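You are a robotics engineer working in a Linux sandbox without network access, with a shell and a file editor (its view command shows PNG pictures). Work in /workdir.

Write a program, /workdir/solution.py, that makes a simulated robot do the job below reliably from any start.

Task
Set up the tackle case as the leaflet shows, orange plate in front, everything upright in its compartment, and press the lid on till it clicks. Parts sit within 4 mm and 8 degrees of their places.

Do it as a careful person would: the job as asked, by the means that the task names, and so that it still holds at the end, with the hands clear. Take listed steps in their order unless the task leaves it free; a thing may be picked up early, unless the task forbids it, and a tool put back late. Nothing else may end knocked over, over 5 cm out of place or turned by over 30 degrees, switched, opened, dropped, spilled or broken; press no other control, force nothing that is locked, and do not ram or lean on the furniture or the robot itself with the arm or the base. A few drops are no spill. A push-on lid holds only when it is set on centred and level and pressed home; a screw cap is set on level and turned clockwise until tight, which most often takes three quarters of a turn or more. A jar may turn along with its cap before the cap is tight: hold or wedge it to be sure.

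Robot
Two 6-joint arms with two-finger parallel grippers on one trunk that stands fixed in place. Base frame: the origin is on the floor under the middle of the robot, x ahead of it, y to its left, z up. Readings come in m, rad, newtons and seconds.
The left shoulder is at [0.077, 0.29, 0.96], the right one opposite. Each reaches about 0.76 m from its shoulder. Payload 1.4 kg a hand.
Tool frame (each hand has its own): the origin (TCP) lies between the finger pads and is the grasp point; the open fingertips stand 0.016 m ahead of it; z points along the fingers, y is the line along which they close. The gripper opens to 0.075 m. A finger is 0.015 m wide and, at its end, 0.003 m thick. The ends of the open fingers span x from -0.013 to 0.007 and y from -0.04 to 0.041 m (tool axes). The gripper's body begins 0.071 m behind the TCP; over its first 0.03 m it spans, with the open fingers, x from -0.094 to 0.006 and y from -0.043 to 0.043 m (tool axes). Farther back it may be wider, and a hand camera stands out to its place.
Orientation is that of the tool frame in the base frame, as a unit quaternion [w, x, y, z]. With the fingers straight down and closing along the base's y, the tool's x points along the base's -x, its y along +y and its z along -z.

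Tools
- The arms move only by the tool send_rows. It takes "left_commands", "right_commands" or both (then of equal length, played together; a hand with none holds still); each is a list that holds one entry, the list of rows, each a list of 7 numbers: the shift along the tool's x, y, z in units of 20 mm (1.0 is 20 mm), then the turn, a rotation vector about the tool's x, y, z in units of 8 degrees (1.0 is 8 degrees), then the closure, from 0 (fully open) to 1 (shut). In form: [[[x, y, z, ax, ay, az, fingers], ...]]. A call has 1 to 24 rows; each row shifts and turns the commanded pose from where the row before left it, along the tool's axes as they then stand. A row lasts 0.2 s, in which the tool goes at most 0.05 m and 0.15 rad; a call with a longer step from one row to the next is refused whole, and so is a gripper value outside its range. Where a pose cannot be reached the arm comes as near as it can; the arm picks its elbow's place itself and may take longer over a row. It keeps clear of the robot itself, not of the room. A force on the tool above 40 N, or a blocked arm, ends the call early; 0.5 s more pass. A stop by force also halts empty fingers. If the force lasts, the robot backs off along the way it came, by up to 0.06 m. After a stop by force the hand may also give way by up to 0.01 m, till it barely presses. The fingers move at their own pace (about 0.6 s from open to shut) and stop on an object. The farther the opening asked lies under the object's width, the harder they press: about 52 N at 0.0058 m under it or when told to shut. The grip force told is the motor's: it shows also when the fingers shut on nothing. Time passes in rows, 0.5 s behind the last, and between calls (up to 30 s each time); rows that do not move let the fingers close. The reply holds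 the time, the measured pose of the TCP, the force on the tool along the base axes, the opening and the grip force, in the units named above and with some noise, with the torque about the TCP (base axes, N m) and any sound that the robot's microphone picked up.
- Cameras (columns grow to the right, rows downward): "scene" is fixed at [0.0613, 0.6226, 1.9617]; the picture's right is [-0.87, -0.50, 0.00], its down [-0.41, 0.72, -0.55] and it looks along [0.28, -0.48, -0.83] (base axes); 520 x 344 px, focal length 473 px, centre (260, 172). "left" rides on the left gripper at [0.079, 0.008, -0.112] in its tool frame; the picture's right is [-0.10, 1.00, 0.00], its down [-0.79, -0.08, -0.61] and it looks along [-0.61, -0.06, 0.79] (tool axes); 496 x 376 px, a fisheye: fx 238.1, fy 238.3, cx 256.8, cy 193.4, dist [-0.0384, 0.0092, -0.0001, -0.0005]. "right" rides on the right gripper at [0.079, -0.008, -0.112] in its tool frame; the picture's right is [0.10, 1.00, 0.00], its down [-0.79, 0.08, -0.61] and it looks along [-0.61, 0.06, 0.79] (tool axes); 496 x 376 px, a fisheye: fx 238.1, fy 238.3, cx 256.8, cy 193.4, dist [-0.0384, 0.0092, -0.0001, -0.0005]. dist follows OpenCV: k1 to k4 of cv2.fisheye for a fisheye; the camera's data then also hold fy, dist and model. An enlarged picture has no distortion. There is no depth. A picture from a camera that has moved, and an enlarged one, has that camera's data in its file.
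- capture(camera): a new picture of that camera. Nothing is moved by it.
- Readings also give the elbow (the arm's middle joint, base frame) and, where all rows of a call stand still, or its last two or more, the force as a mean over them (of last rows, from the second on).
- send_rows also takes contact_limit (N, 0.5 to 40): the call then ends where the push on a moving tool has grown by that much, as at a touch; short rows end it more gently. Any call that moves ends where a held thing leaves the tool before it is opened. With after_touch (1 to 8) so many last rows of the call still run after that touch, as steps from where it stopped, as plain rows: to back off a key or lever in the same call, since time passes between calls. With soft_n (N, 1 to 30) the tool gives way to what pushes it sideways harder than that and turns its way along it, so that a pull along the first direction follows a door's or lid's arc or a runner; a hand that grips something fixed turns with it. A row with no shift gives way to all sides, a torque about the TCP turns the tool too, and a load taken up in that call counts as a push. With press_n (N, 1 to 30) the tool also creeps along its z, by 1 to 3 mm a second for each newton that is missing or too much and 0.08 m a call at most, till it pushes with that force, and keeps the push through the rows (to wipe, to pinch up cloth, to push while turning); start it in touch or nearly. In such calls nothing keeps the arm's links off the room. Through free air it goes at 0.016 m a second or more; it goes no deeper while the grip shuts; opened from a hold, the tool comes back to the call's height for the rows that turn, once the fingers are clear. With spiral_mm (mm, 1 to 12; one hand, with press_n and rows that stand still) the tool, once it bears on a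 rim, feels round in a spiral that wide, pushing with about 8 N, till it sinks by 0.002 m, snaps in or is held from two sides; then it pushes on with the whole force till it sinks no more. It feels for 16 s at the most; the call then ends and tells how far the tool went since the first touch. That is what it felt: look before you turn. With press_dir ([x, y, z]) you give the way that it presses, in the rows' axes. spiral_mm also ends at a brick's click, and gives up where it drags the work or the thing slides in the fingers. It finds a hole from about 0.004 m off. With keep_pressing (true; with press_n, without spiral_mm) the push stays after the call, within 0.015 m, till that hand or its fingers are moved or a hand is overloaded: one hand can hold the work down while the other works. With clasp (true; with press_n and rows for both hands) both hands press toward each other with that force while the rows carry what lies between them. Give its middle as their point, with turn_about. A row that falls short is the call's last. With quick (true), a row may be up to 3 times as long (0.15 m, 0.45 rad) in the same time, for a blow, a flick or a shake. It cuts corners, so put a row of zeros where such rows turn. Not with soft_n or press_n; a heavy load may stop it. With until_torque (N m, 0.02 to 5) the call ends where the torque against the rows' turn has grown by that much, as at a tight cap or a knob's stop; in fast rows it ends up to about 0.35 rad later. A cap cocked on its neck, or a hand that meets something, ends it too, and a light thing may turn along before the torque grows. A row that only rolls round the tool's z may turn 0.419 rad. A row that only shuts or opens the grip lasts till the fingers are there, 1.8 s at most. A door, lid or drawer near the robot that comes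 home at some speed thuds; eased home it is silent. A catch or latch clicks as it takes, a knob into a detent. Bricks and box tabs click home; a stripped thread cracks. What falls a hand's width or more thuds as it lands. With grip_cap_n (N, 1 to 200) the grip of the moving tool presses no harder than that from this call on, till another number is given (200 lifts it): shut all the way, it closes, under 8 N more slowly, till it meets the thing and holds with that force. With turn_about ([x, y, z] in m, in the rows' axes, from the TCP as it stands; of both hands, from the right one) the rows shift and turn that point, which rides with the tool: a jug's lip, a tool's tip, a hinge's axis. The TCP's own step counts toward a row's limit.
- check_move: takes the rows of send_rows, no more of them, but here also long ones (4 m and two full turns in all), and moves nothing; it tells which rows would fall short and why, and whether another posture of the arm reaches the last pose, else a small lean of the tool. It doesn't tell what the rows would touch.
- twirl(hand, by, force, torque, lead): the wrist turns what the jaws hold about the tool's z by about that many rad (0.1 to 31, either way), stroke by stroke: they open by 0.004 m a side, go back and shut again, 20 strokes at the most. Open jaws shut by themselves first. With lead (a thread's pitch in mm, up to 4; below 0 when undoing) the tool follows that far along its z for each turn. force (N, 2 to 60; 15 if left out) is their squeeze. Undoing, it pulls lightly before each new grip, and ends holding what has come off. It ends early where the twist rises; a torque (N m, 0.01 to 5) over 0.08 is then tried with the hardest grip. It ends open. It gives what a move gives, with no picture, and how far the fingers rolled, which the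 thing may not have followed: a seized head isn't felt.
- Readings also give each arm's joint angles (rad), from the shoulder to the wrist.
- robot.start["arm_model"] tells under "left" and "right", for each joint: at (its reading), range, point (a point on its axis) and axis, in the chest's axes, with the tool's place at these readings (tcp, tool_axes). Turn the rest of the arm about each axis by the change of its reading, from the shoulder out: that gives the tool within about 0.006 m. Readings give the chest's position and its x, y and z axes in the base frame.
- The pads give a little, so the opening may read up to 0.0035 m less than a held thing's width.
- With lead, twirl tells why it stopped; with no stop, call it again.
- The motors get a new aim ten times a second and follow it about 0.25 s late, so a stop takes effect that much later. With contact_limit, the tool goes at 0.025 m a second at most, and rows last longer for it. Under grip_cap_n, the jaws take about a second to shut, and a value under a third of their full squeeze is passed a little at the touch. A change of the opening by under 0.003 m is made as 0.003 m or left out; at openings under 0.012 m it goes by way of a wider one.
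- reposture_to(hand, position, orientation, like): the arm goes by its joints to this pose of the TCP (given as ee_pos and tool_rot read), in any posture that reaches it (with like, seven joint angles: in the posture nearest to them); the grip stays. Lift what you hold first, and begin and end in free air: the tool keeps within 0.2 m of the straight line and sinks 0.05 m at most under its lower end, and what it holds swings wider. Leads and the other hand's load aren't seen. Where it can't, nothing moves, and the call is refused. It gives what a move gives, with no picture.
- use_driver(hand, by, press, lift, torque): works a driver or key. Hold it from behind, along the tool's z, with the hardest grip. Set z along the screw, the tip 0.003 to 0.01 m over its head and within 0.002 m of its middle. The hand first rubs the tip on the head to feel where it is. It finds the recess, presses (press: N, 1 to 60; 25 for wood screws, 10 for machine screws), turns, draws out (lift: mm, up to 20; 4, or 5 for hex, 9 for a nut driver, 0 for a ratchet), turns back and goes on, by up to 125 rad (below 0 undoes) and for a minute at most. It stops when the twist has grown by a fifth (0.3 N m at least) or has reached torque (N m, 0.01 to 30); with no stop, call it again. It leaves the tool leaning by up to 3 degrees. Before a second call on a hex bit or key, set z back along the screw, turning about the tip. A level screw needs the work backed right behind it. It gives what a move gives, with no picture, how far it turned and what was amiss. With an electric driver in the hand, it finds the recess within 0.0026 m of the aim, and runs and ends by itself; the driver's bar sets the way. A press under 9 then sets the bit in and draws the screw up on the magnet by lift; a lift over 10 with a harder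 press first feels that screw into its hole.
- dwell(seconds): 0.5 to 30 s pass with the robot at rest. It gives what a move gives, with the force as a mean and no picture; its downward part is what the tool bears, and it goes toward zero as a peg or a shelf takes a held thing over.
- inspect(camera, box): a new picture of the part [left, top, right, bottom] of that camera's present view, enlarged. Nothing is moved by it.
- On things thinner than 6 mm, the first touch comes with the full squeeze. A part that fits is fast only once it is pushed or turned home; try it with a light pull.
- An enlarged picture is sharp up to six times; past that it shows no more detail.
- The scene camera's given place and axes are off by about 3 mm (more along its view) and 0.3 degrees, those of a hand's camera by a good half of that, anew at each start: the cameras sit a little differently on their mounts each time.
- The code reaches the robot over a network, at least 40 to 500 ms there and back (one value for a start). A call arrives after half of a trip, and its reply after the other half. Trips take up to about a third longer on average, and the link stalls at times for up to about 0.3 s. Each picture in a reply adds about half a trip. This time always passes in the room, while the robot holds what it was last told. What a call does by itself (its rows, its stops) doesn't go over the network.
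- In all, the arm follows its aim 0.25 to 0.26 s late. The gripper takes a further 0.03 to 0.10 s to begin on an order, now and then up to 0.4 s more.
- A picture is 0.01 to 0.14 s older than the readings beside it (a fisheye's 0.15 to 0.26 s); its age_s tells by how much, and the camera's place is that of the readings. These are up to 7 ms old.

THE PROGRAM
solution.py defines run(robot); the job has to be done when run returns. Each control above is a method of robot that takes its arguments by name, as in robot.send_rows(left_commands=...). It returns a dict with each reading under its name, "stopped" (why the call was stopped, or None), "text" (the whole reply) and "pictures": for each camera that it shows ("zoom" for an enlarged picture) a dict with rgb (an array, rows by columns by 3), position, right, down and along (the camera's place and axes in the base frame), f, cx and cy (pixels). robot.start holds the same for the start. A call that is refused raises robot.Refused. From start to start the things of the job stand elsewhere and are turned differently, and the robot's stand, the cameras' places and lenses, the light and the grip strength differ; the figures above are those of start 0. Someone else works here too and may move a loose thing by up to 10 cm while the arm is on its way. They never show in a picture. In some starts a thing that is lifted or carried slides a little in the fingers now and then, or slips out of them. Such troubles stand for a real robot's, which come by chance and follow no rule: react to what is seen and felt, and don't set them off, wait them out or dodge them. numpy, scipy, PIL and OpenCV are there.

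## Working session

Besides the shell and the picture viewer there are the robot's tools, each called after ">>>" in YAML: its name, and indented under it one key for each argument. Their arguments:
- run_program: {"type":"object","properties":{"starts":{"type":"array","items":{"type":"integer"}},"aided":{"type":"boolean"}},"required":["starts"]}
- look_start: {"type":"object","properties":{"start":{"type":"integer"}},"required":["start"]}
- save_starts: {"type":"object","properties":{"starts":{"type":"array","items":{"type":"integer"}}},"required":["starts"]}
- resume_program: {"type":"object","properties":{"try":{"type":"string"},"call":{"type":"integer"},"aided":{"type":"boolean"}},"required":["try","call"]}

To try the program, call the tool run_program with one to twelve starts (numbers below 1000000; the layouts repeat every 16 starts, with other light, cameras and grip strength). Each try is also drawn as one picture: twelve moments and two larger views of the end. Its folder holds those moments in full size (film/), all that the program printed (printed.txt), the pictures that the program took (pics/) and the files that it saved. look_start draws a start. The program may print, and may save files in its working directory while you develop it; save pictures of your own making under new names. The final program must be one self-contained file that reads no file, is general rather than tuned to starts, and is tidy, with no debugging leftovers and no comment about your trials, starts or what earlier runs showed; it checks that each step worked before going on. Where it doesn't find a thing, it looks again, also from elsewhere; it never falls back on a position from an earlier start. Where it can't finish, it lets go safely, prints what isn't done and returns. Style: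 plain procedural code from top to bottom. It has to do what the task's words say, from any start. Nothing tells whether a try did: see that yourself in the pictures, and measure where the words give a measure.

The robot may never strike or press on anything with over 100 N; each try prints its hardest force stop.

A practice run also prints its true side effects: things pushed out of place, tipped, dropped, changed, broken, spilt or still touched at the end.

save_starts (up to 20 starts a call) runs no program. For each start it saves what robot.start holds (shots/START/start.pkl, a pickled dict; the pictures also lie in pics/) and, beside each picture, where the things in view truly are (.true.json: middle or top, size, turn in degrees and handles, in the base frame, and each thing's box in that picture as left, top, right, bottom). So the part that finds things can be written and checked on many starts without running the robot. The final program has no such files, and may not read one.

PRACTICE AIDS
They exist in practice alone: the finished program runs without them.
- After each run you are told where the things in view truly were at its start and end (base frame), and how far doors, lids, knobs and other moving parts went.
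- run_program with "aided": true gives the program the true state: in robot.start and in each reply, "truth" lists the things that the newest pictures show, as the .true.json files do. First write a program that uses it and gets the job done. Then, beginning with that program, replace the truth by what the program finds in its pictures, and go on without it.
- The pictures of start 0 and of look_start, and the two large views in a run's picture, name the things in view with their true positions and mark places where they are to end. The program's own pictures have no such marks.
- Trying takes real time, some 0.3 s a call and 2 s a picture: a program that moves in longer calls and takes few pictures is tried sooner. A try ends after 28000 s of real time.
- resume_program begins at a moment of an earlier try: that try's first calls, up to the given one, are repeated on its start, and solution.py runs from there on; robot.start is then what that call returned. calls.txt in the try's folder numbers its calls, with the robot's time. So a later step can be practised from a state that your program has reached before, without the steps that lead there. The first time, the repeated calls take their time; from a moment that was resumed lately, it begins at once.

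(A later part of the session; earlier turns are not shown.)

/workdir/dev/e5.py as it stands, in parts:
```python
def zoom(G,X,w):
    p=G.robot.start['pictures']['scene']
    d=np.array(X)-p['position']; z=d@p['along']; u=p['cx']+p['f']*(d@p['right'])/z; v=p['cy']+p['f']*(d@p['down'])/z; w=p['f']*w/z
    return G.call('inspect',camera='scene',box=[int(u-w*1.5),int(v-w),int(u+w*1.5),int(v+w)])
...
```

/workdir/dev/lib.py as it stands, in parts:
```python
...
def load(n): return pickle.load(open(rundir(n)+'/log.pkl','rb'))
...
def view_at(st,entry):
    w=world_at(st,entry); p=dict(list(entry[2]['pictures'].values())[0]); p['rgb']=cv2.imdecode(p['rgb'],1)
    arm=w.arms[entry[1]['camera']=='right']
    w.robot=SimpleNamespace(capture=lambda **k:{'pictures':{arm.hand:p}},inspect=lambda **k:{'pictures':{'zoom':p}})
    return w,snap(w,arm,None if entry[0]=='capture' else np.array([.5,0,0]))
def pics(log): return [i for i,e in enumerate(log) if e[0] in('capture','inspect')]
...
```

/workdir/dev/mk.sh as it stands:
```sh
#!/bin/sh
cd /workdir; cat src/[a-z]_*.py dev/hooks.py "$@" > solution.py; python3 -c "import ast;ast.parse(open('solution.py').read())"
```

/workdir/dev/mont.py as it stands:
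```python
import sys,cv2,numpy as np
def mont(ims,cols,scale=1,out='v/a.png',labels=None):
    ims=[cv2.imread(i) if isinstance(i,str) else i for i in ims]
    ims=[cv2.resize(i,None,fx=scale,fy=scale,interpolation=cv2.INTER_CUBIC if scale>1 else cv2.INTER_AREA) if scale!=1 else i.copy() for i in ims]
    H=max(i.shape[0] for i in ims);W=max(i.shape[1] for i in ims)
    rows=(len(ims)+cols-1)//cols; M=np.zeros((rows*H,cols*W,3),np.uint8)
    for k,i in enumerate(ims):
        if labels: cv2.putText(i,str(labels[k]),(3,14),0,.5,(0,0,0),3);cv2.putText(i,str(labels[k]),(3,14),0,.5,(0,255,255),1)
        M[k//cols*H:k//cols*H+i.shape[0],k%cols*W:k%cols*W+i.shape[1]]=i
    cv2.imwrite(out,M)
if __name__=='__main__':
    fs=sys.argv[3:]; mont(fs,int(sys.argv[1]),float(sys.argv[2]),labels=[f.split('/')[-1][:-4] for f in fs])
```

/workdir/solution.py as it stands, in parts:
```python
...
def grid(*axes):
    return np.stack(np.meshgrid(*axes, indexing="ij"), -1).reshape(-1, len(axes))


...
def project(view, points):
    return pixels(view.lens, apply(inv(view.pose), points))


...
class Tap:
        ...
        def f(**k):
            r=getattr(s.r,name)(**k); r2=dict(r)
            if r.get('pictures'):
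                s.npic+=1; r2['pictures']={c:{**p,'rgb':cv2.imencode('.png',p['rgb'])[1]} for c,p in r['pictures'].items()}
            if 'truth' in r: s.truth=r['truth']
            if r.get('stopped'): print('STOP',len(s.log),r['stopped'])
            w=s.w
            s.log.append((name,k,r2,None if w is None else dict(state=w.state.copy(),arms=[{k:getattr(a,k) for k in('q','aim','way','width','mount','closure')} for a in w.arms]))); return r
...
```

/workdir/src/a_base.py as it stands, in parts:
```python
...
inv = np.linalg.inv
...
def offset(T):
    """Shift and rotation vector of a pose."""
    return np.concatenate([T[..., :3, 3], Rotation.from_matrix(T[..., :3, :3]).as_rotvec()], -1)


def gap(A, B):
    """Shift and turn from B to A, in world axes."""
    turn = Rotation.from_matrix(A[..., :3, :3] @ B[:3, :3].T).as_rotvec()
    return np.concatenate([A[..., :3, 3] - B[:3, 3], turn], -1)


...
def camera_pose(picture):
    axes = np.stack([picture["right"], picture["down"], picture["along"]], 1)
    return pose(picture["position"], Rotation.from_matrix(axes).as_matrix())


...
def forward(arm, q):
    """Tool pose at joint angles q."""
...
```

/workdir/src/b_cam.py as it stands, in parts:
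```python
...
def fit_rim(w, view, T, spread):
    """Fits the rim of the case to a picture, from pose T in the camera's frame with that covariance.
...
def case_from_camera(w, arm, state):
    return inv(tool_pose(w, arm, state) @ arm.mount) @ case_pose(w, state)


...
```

View /workdir/v/a.png

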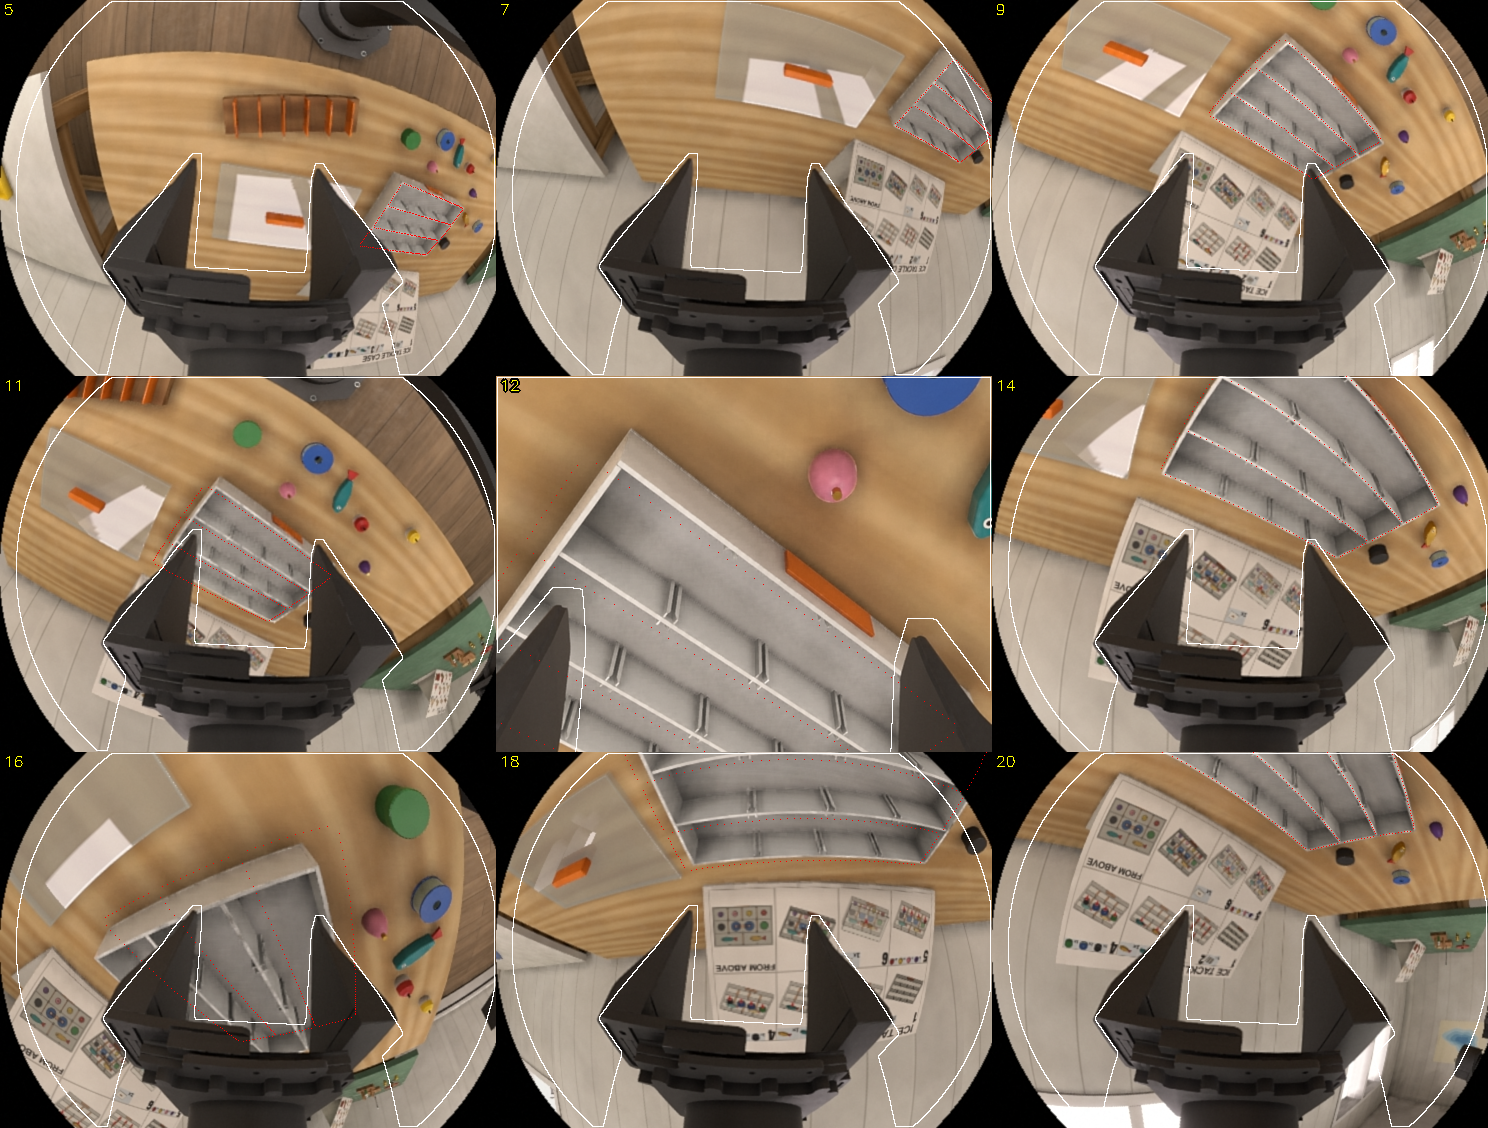

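```bash
cd /workdir; cat > dev/t.py <<'E'
from lib import *
st,log=load(13)
print(log[15][2]['text'][-700:])
for i in pics(log):
    w,v=view_at(st,log[i]); a=v.arm
    d=gap(camera_pose(v.lens),forward(a,a.q)@a.told_mount)*1000
    T=case_from_camera(w,a,w.state); T2,inf,sh=fit_rim(w,v,T,np.diag(np.repeat([.008,.03],3))**2)
    print(i,a.hand[0],v.lens.get('age_s'),d.round(1),(offset(inv(T)@T2)*1000).round(1),sh.round(1),((a.aim-a.q)*1000).round(0))
E
python3 dev/t.py
```

```text
0.097, 0.3181, 1.223]
right_ee_pos: [0.5198, -0.0392, 0.8242]
right_tool_rot: [0.1, -0.439, 0.89, 0.076]
right_ft_force: [-3.2, -1.0, -5.4]
right_ft_torque: [-0.07, 0.04, -0.05]
right_gripper_width: 0.075
right_finger_force: 0.1
right_joint angles: [0.503, 1.21, 0.0, 0.541, 1.183, 1.428, -0.398]
right_elbow: [0.2941, -0.1708, 1.053]
right joints allow a turn about the tool's z of: [2.443, -1.571]
chest position: [-0.0002, -0.0, 0.96]
chest axes: [[1.0, 0.0, 0.0], [0.0, 1.0, 0.0], [0.0, 0.0, 1.0]]
stops so far: 1, the hardest at 40 N
stopped in row 10 (right hand): the force on the tool passed its limit at 40 N (the readings are from after the stop); the commanded pose is now the measured one
5 r 0.227 [-0.2 -0.2 -0.1  0.1 -0.3  0.2] [-22.4 -10.8  12.9   1.3 -82.4 -33.1] [0.  0.8 0.9 0.9 0.7 0.7] [ 5.  6. -7.  1. -7. -2.]
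7 r 0.23 [-0.  -0.2 -0.  -1.1 -0.2  3. ] [ 0.4 10.6  7.4 14.8 -9.4  2.8] [nan 0.9 1.  1.  0.9 0.7] [  3.  10.  -7. -11.  -8.   3.]
9 r 0.225 [-0.3 -0.2  0.  -0.2  0.7  1.9] [-4.1 20.2 -3.7 12.6 -1.9 -1.7] [0.9 1.  0.9 1.  1.  1. ] [ 4.  9. -7.  9.  3.  2.]
11 r 0.226 [-0.3 -0.1  0.1  0.3 -0.5  2.6] [-3.5 16.4 -5.5 15.6 -4.2 -2.2] [1.  1.  0.9 1.  1.  0.9] [ 5. 10.  4.  6. -2.  5.]
12 r 0.225 [-0.3 -0.1  0.1  0.3 -0.5  2.6] [ -2.2  17.4  -6.4  19.1 -13.6  -0.9] [1.  1.  1.  1.  1.  0.5] [ 5. 10.  4.  6. -2.  5.]
14 r 0.242 [-0.3 -0.2  0.3 -0.3 -0.1  2.2] [ 0.8  9.2 -6.5  2.5  1.9 -6.3] [1. 1. 1. 1. 1. 1.] [-1. 11. -6.  2.  6. -1.]
16 r 0.225 [  2.8   1.7   3.9  14.3 -25.6   1.7] [ 21.4   5.   19.9  48.3 -49.4  -0.5] [0.8 0.9 0.8 nan 0.8 nan] [0. 0. 0. 0. 0. 0.]
18 r 0.236 [-0.2 -0.1  0.4 -1.8 -0.2  1.7] [ -4.3   9.4  -3.1  14.2 -13.8   3.1] [nan 1.  1.  1.  1.  0.9] [  8.  73. -56.  78.  17.  15.]
20 r 0.211 [-0.6 -0.1  0.5 -2.2 -1.  -0. ] [-3.5  0.8  1.5  4.7  1.2  1.4] [ 1.  1.  1.  1. nan  1.] [  5.  56. -52.  68.  15.  -5.]
24 l 0.172 [ 0.1  0.1  0.1 -0.7 -0.8 -1.8] [ 16.3   2.7   7.7   6.5 -32.6 -20. ] [0.9 0.9 0.6 0.6 0.  nan] [  1.  25. -37.  22.   7.  10.]
26 l 0.172 [-0.6  0.1  0.7  0.3  0.6 -1.4] [  8.5  -6.5   3.9   0.5 -23.2   7.5] [1.  1.  1.  1.  0.9 1. ] [  0.  20. -25.   5.  13.   0.]
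28 l 0.184 [-0.1 -0.3  0.1  0.5  0.4 -0.1] [ 1.  -6.1 -1.3 -5.4 -8.1 -2.8] [1. 1. 1. 1. 1. 1.] [  0.  15. -25.  22.   3.   4.]
30 l 0.171 [ 0.1  0.1  0.3  0.2 -0.5 -1.8] [-3.7 -2.  -1.9 -2.   4.   1.5] [1.  1.  0.9 0.9 1.  1. ] [-3.  5. -3.  9. 13.  2.]
31 l 0.167 [ 0.1  0.1  0.3  0.2 -0.5 -1.8] [  2.1  -0.9  -1.2  12.4 -13.9   9.8] [ 1.  1.  1.  1.  1. nan] [-3.  5. -3.  9. 13.  2.]
33 l 0.184 [-0.1  0.   0.6  1.9  0.6 -0.9] [-0.3  3.2 -1.   1.6  4.   5.2] [1. 1. 1. 1. 1. 1.] [ 6.  5.  2. -1.  3.  7.]
35 l 0.18 [-0.1 -1.   0.8  0.1 -1.8 -0.3] [ 1.4 -0.3  0.8 -2.5  1.3 -1. ] [1.  1.  1.  0.9 1.  1. ] [ 4.  4.  2.  8. 12. 11.]
37 l 0.177 [-0.5  0.2  0.5  1.5 -0.3 -1.4] [-0.9  0.7 -0.5 -1.7  2.4  4.1] [1.  1.  1.  1.  nan 0.6] [ -1. -25.  16.  -9.  -3.  -7.]
39 l 0.162 [-0.1 -0.   0.7  2.1  0.3 -0.6] [ 0.3 -0.6  2.   3.  -2.   2.4] [1. 1. 1. 1. 1. 1.] [  7. -21.   9.  -2.  17.   8.]
41 l 0.172 [-0.2  0.2  0.3  1.2 -0.5 -1.7] [0.9 1.2 2.4 5.5 7.1 4.1] [nan nan  1.  1.  1. nan] [ -1.  11. -10.  13.   4.  -9.]
42 l 0.161 [-0.2  0.2  0.3  1.2 -0.5 -1.7] [ 0. -0.  0. -0. -0. -0.] [nan nan nan nan nan nan] [ -1.  11. -10.  13.   4.  -9.]
```

```bash
cd /workdir; cat > dev/t.py <<'E'
from lib import *
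st,log=load(13)
for i,(n,k,r,s) in enumerate(log[:-1]):
    if n in('send_rows','reposture_to'):
        h=int('right_commands' in k or k.get('hand')=='right'); a=log[i+1][3]['arms'][h]
        t=[l for l in r['text'].split('\n') if not l.startswith(('left','right','chest','time','stops'))]
        print(i,'lr'[h],n[:4],a['q'].round(2),((a['aim']-a['q'])*1000).round(0),a['way'].astype(int),str(t)[:200])
print(st['pictures']['left']['position'],st['pictures']['left']['along'])
E
python3 dev/t.py
```

```text
0 l repo [-0.35  0.32  1.51  1.3   0.01 -0.34] [ 800. -229.  149.  101.  -16.  625.] [ 1  1 -1  1 -1  1] []
1 l send [ 0.45  0.08  1.67  1.39 -0.01  0.27] [  7.  12. -20.  13.   2.  10.] [ 1  1 -1  1 -1  1] []
2 r repo [ 0.57  0.31  1.52  1.3  -0.01  0.56] [-1021.  -222.   138.   105.    15.  -846.] [-1  1 -1  1  1 -1] []
3 r send [-0.45  0.08  1.67  1.4   0.02 -0.28] [ 201.  139. -206.   13.  -23.   35.] [ 1  1 -1  1 -1  1] []
4 r send [-0.25  0.21  1.47  1.41  0.   -0.24] [ 5.  6. -7.  1. -7. -2.] [ 1  1 -1  1 -1  1] []
6 r send [-0.17  0.41  1.16  1.06 -0.06 -0.14] [  3.  10.  -7. -11.  -8.   3.] [ 1  1 -1 -1 -1  1] []
8 r send [0.45 0.5  1.   1.2  0.01 0.06] [ 4.  9. -7.  9.  3.  2.] [ 1  1 -1  1  1  1] []
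10 r send [ 0.67  0.62  0.93  1.4  -0.01  0.27] [ 5. 10.  4.  6. -2.  5.] [ 1  1 -1  1 -1  1] []
13 r send [0.51 0.98 0.68 0.94 0.06 0.18] [-1. 11. -6.  2.  6. -1.] [-1  1 -1 -1  1 -1] []
15 r send [ 0.5   1.21  0.54  1.18 -0.14 -0.4 ] [0. 0. 0. 0. 0. 0.] [-1  1 -1  1 -1 -1] ['stopped in row 10 (right hand): the force on the tool passed its limit at 40 N (the readings are from after the stop); the commanded pose is now the measured one']
17 r send [0.57 0.97 0.75 0.88 0.38 0.87] [  8.  73. -56.  78.  17.  15.] [ 1 -1  1 -1  1  1] []
19 r send [ 0.49  0.56  1.31  0.37 -0.11 -0.04] [  5.  56. -52.  68.  15.  -5.] [-1 -1  1 -1 -1 -1] []
21 r send [-0.09 -0.07  1.83  1.01 -0.05 -0.06] [-361.  102. -130.  316.   37. -181.] [-1  1 -1  1 -1 -1] []
22 r send [-0.5  -0.01  1.78  1.23 -0.09 -0.29] [ 49.  34. -85.  93.  76.  49.] [-1  1 -1  1 -1 -1] []
23 l send [ 0.25  0.19  1.53  1.39 -0.    0.23] [  1.  25. -37.  22.   7.  10.] [-1  1 -1  1  1 -1] []
25 l send [0.16 0.43 1.2  1.01 0.04 0.14] [  0.  20. -25.   5.  13.   0.] [-1  1 -1 -1  1 -1] []
27 l send [-0.46  0.53  1.03  1.16 -0.04 -0.04] [  0.  15. -25.  22.   3.   4.] [-1  1 -1  1 -1 -1] []
29 l send [-0.67  0.66  0.94  1.4  -0.02 -0.25] [-3.  5. -3.  9. 13.  2.] [-1  1 -1  1  1 -1] []
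32 l send [-0.37  0.77  1.11  0.72 -0.02 -0.02] [ 6.  5.  2. -1.  3.  7.] [ 1  1 -1 -1 -1  1] []
34 l send [-0.34  0.94  0.91  0.94  0.2   0.66] [ 4.  4.  2.  8. 12. 11.] [ 1  1 -1  1  1  1] []
36 l send [-0.43  0.8   1.21  0.66 -0.37 -0.7 ] [ -1. -25.  16.  -9.  -3.  -7.] [-1 -1  1 -1 -1 -1] []
38 l send [-0.32  0.49  1.5   0.36  0.17  0.21] [  7. -21.   9.  -2.  17.   8.] [ 1 -1  1 -1  1  1] []
40 l send [-0.44  0.84  0.71  0.77 -0.02 -0.01] [ -1.  11. -10.  13.   4.  -9.] [-1  1 -1  1 -1 -1] []
43 l send [ 0.04  0.08  1.66  1.13 -0.07  0.02] [427.  -3.  19. 200.  65. 259.] [ 1  1 -1  1  1  1] []
[0.272 0.186 1.077] [ 0.613 -0.073 -0.787]
```

```bash
cd /workdir
cat > dev/t.py <<'E'
from lib import *
import collections
S=collections.defaultdict(list); W=[]
for d in sorted(glob.glob('shots/*')):
    st=pickle.load(open(d+'/start.pkl','rb'))
    for cam in('left','right'):
        p=st['pictures'][cam]; T=json.load(open(glob.glob(d+f'/pics/*{cam}*.true.json')[0]))['things']
        L=np.log(p['rgb'].astype(float)+4); a=L[...,0]-L[...,1]; b=L[...,2]-L[...,1]; g=L.mean(2)
        v=SimpleNamespace(lens=p,pose=camera_pose(p),rgb=p['rgb'])
        P=grid(np.arange(.4,.75,.01),np.arange(-.6,.5,.01),[.74]); uv=project(v,P).astype(int); ok=(uv[:,0]>20)&(uv[:,0]<476)&(uv[:,1]>5)&(uv[:,1]<250); uv=uv[ok]
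        c=L[uv[:,1],uv[:,0]]; c=c[(c[:,0]-c[:,2]>.5)]
        if len(c)<30: continue
        wood=np.median(c,0); f=np.median(L[335:365,230:290].reshape(-1,3),0)
        W.append([wood[0]-wood[1],wood[2]-wood[1],wood.mean(),f[0]-f[1],f[2]-f[1],f.mean()])
        for t in T:
            if 'box' not in t: continue
            l,tp,r,bt=t['box']
            if r-l<9 or bt>260: continue
            k=.25; X=L[int(tp+(bt-tp)*k):int(bt-(bt-tp)*k)+1,int(l+(r-l)*k):int(r-(r-l)*k)+1].reshape(-1,3)-wood
            m=np.median(X,0); S[t['name']].append([m[0]-m[1],m[2]-m[1],m.mean()])
W=np.array(W); print(len(W),W.mean(0),W.std(0),(W[:,:3]-W[:,3:]).std(0),W.min(0),W.max(0))
im=np.full((700,900,3),255,np.uint8); cols={'red':(0,0,255),'yellow':(0,200,200),'pink':(200,120,255),'purple':(160,0,120),'green':(0,160,0),'black':(0,0,0),'blue':(255,0,0),'gold':(0,90,130),'teal':(160,160,0),'divider':(0,130,255),'tackle':(150,150,150)}
for n,x in S.items():
    x=np.array(x); print(n,len(x),np.median(x,0),np.percentile(np.abs(x-np.median(x,0)),70,axis=0))
    for a,b,g in x: cv2.circle(im,(int(450+a*250),int(500-b*250)),3,cols[n.split()[0]],-1)
cv2.line(im,(450,0),(450,700),(200,200,200));cv2.line(im,(0,500),(900,500),(200,200,200))
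cv2.imwrite('v/a.png',im)
E
python3 dev/t.py
```

```text
40 [ 0.222 -0.354  4.853  0.025  0.     3.965] [0.025 0.022 0.107 0.033 0.031 0.124] [0.017 0.018 0.074] [ 0.181 -0.405  4.655 -0.022 -0.067  3.737] [ 0.321 -0.298  5.078  0.147  0.059  4.248]
divider 211 [nan nan nan] [nan nan nan]
numpy/_core/fromnumeric.py:3860: RuntimeWarning: Mean of empty slice.
  return _methods._mean(a, axis=axis, dtype=dtype,
numpy/_core/_methods.py:136: RuntimeWarning: invalid value encountered in divide
  ret = um.true_divide(
Traceback (most recent call last):
  File "/workdir/dev/t.py", line 25, in <module>
    for a,b,g in x: cv2.circle(im,(int(450+a*250),int(500-b*250)),3,cols[n.split()[0]],-1)
                                   ~~~^^^^^^^^^^^
ValueError: cannot convert float NaN to integer
```

```bash
cd /workdir; python3 - <<'E'
import sys,glob; sys.path.insert(0,'dev')
from mont import mont
fs=sorted(glob.glob('runs/012_start0/pics/*zoom.png')); print(len(fs))
mont(fs[:8]+fs[9:12],4,.75,out='v/b.png',labels=[f[-12:-9] for f in fs[:8]+fs[9:12]])
E
```

```text
11
```

View /workdir/v/b.png

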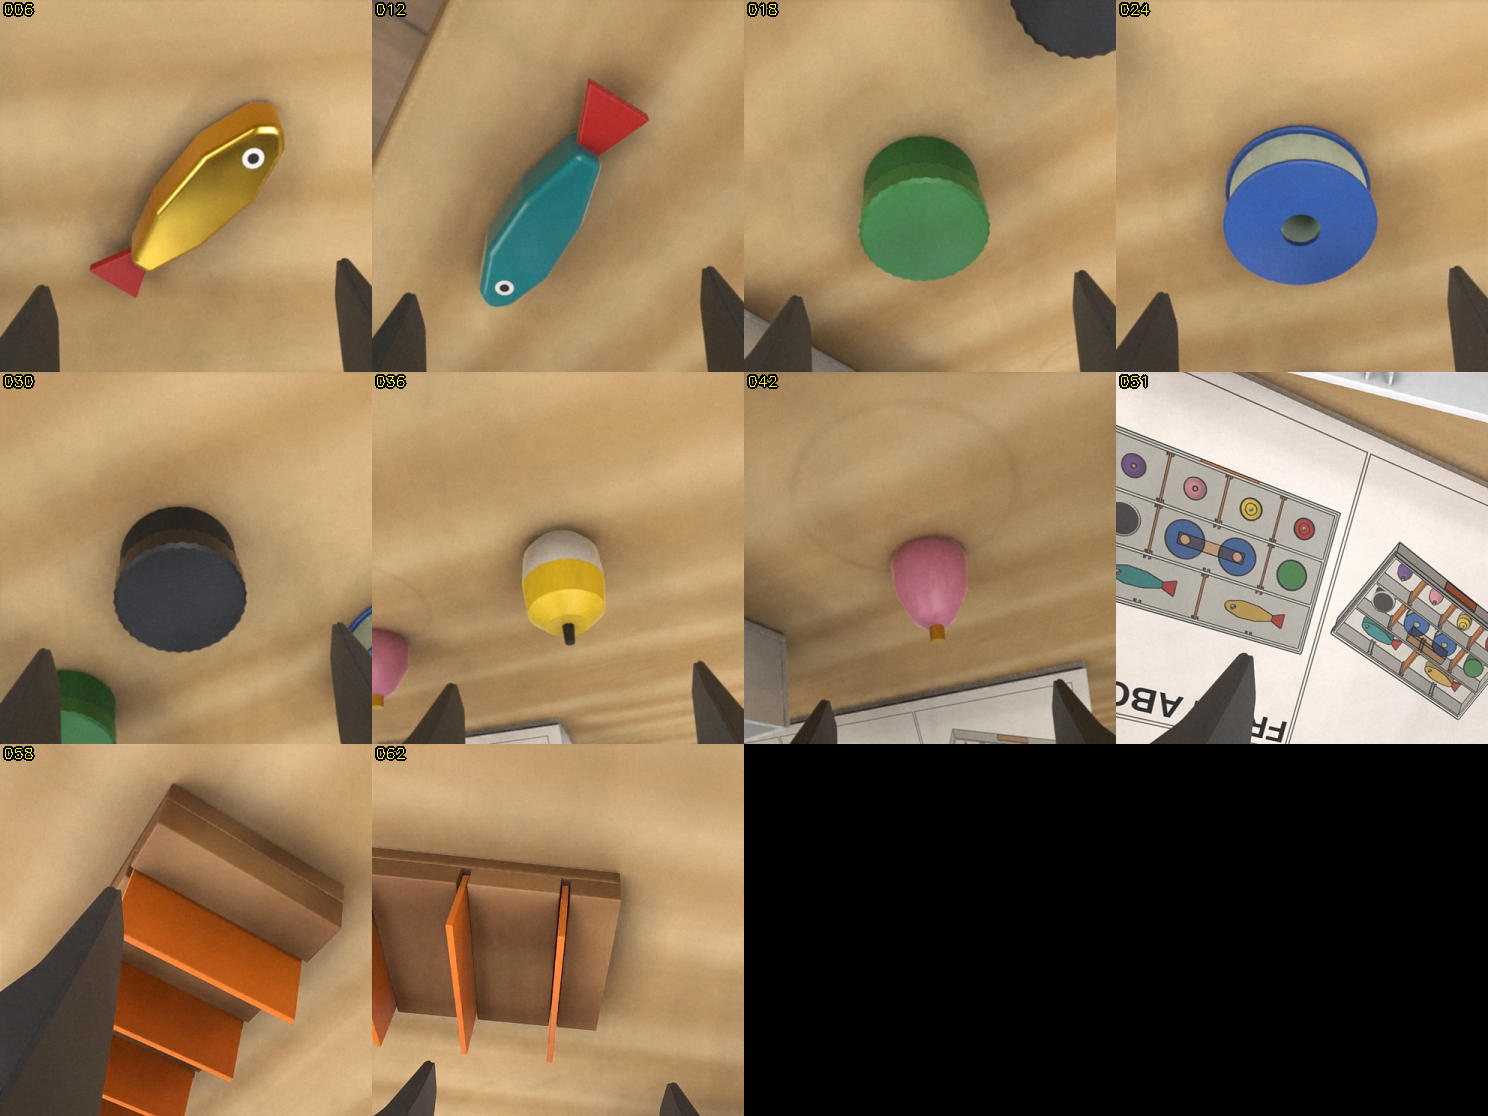

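```bash
cd /workdir; sed -i 's/if r-l<9 or bt>260: continue/if r-l<9 or bt>260 or l<0 or tp<0 or r>495: continue/; s/\.reshape(-1,3)-wood$/.reshape(-1,3)/; s/450+a\*250/400+a*250/' dev/t.py; python3 dev/t.py; python3 - <<'E'
import sys,glob; sys.path.insert(0,'/workdir/dev')
from lib import *
fs=sorted(glob.glob('/workdir/runs/012_start0/pics/*zoom.png'))
def st(k,pts):
    im=cv2.imread(fs[k])[...,::-1]; L=np.log(im+4.)
    print(k,[tuple(float(round(t,2)) for t in (L[v,u,0]-L[v,u,1],L[v,u,2]-L[v,u,1],L[v,u].mean())) for u,v in (np.array(pts)/.75).astype(int)])
st(0,[(180,230),(220,180),(250,140),(220,130),(160,200),(120,275),(180,165),(262,175)])
st(1,[(160,230),(235,120),(150,190),(190,130)])
st(2,[(180,230),(180,150),(180,172),(180,130)])
st(3,[(180,200),(180,145),(180,128)])
st(4,[(180,230),(180,145),(180,165),(180,128)])
st(5,[(190,200),(190,230),(190,170)])
st(6,[(185,200),(185,175),(192,260)])
st(9,[(200,200),(230,130),(220,80),(150,320),(290,215),(200,190)])
st(10,[(130,200),(88,200),(80,250),(191,170),(185,250),(130,135)])
E
```

```text
40 [ 0.222 -0.354  4.853  0.025  0.     3.965] [0.025 0.022 0.107 0.033 0.031 0.124] [0.017 0.018 0.074] [ 0.181 -0.405  4.655 -0.022 -0.067  3.737] [ 0.321 -0.298  5.078  0.147  0.059  4.248]
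divider 206 [ 0.752 -1.19   3.876] [0.063 0.16  0.204]
gold jigging lure 22 [ 0.281 -0.861  4.565] [0.046 0.182 0.201]
teal jigging lure 29 [-0.716 -0.034  4.493] [0.174 0.06  0.146]
green bait pot 37 [-0.502 -0.517  4.33 ] [0.09  0.058 0.212]
blue line spool 62 [-0.35   0.468  4.532] [0.086 0.117 0.144]
black bait pot 27 [ 0.05  -0.029  3.944] [0.052 0.076 0.196]
red bobber 36 [ 0.976 -0.118  4.24 ] [0.166 0.061 0.123]
yellow bobber 30 [ 0.213 -0.937  4.672] [0.031 0.202 0.145]
pink depth weight 19 [0.496 0.09  4.76 ] [0.034 0.034 0.158]
tackle case 6 [ 0.04  -0.037  4.384] [0.066 0.052 0.221]
0 [(0.19, -0.9, 4.97), (0.23, -0.98, 4.51), (0.25, -1.1, 4.22), (0.46, -1.24, 4.45), (0.44, -1.02, 4.46), (0.97, 0.04, 4.54), (0.41, -0.97, 4.52), (0.26, -1.05, 4.43)]
1 [(-0.95, 0.02, 4.49), (1.28, -0.1, 4.32), (-0.22, -0.14, 4.45), (0.21, -0.34, 4.61)]
2 [(-0.53, -0.44, 4.55), (-0.5, -0.64, 4.09), (-0.39, -0.67, 4.21), (0.18, -0.34, 4.8)]
3 [(-0.45, 0.54, 4.66), (-0.01, -0.17, 5.09), (-0.25, 0.4, 4.71)]
4 [(0.0, 0.09, 4.2), (0.15, -0.09, 3.61), (0.19, -0.23, 3.86), (0.22, -0.33, 4.82)]
5 [(0.22, -1.6, 4.67), (0.19, -1.13, 4.99), (0.14, -0.14, 4.9)]
6 [(0.51, 0.09, 4.85), (0.59, 0.08, 4.55), (0.45, -1.34, 4.22)]
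9 [(0.75, -1.26, 4.23), (0.3, -0.37, 4.83), (0.35, -0.51, 4.33), (0.8, -1.12, 3.85), (0.72, -1.23, 4.11), (0.72, -1.26, 4.22)]
10 [(0.38, -0.35, 4.4), (0.73, -0.96, 4.32), (0.36, -0.38, 4.48), (0.67, -1.03, 4.47), (0.57, -0.64, 4.93), (0.36, -0.46, 4.55)]
```

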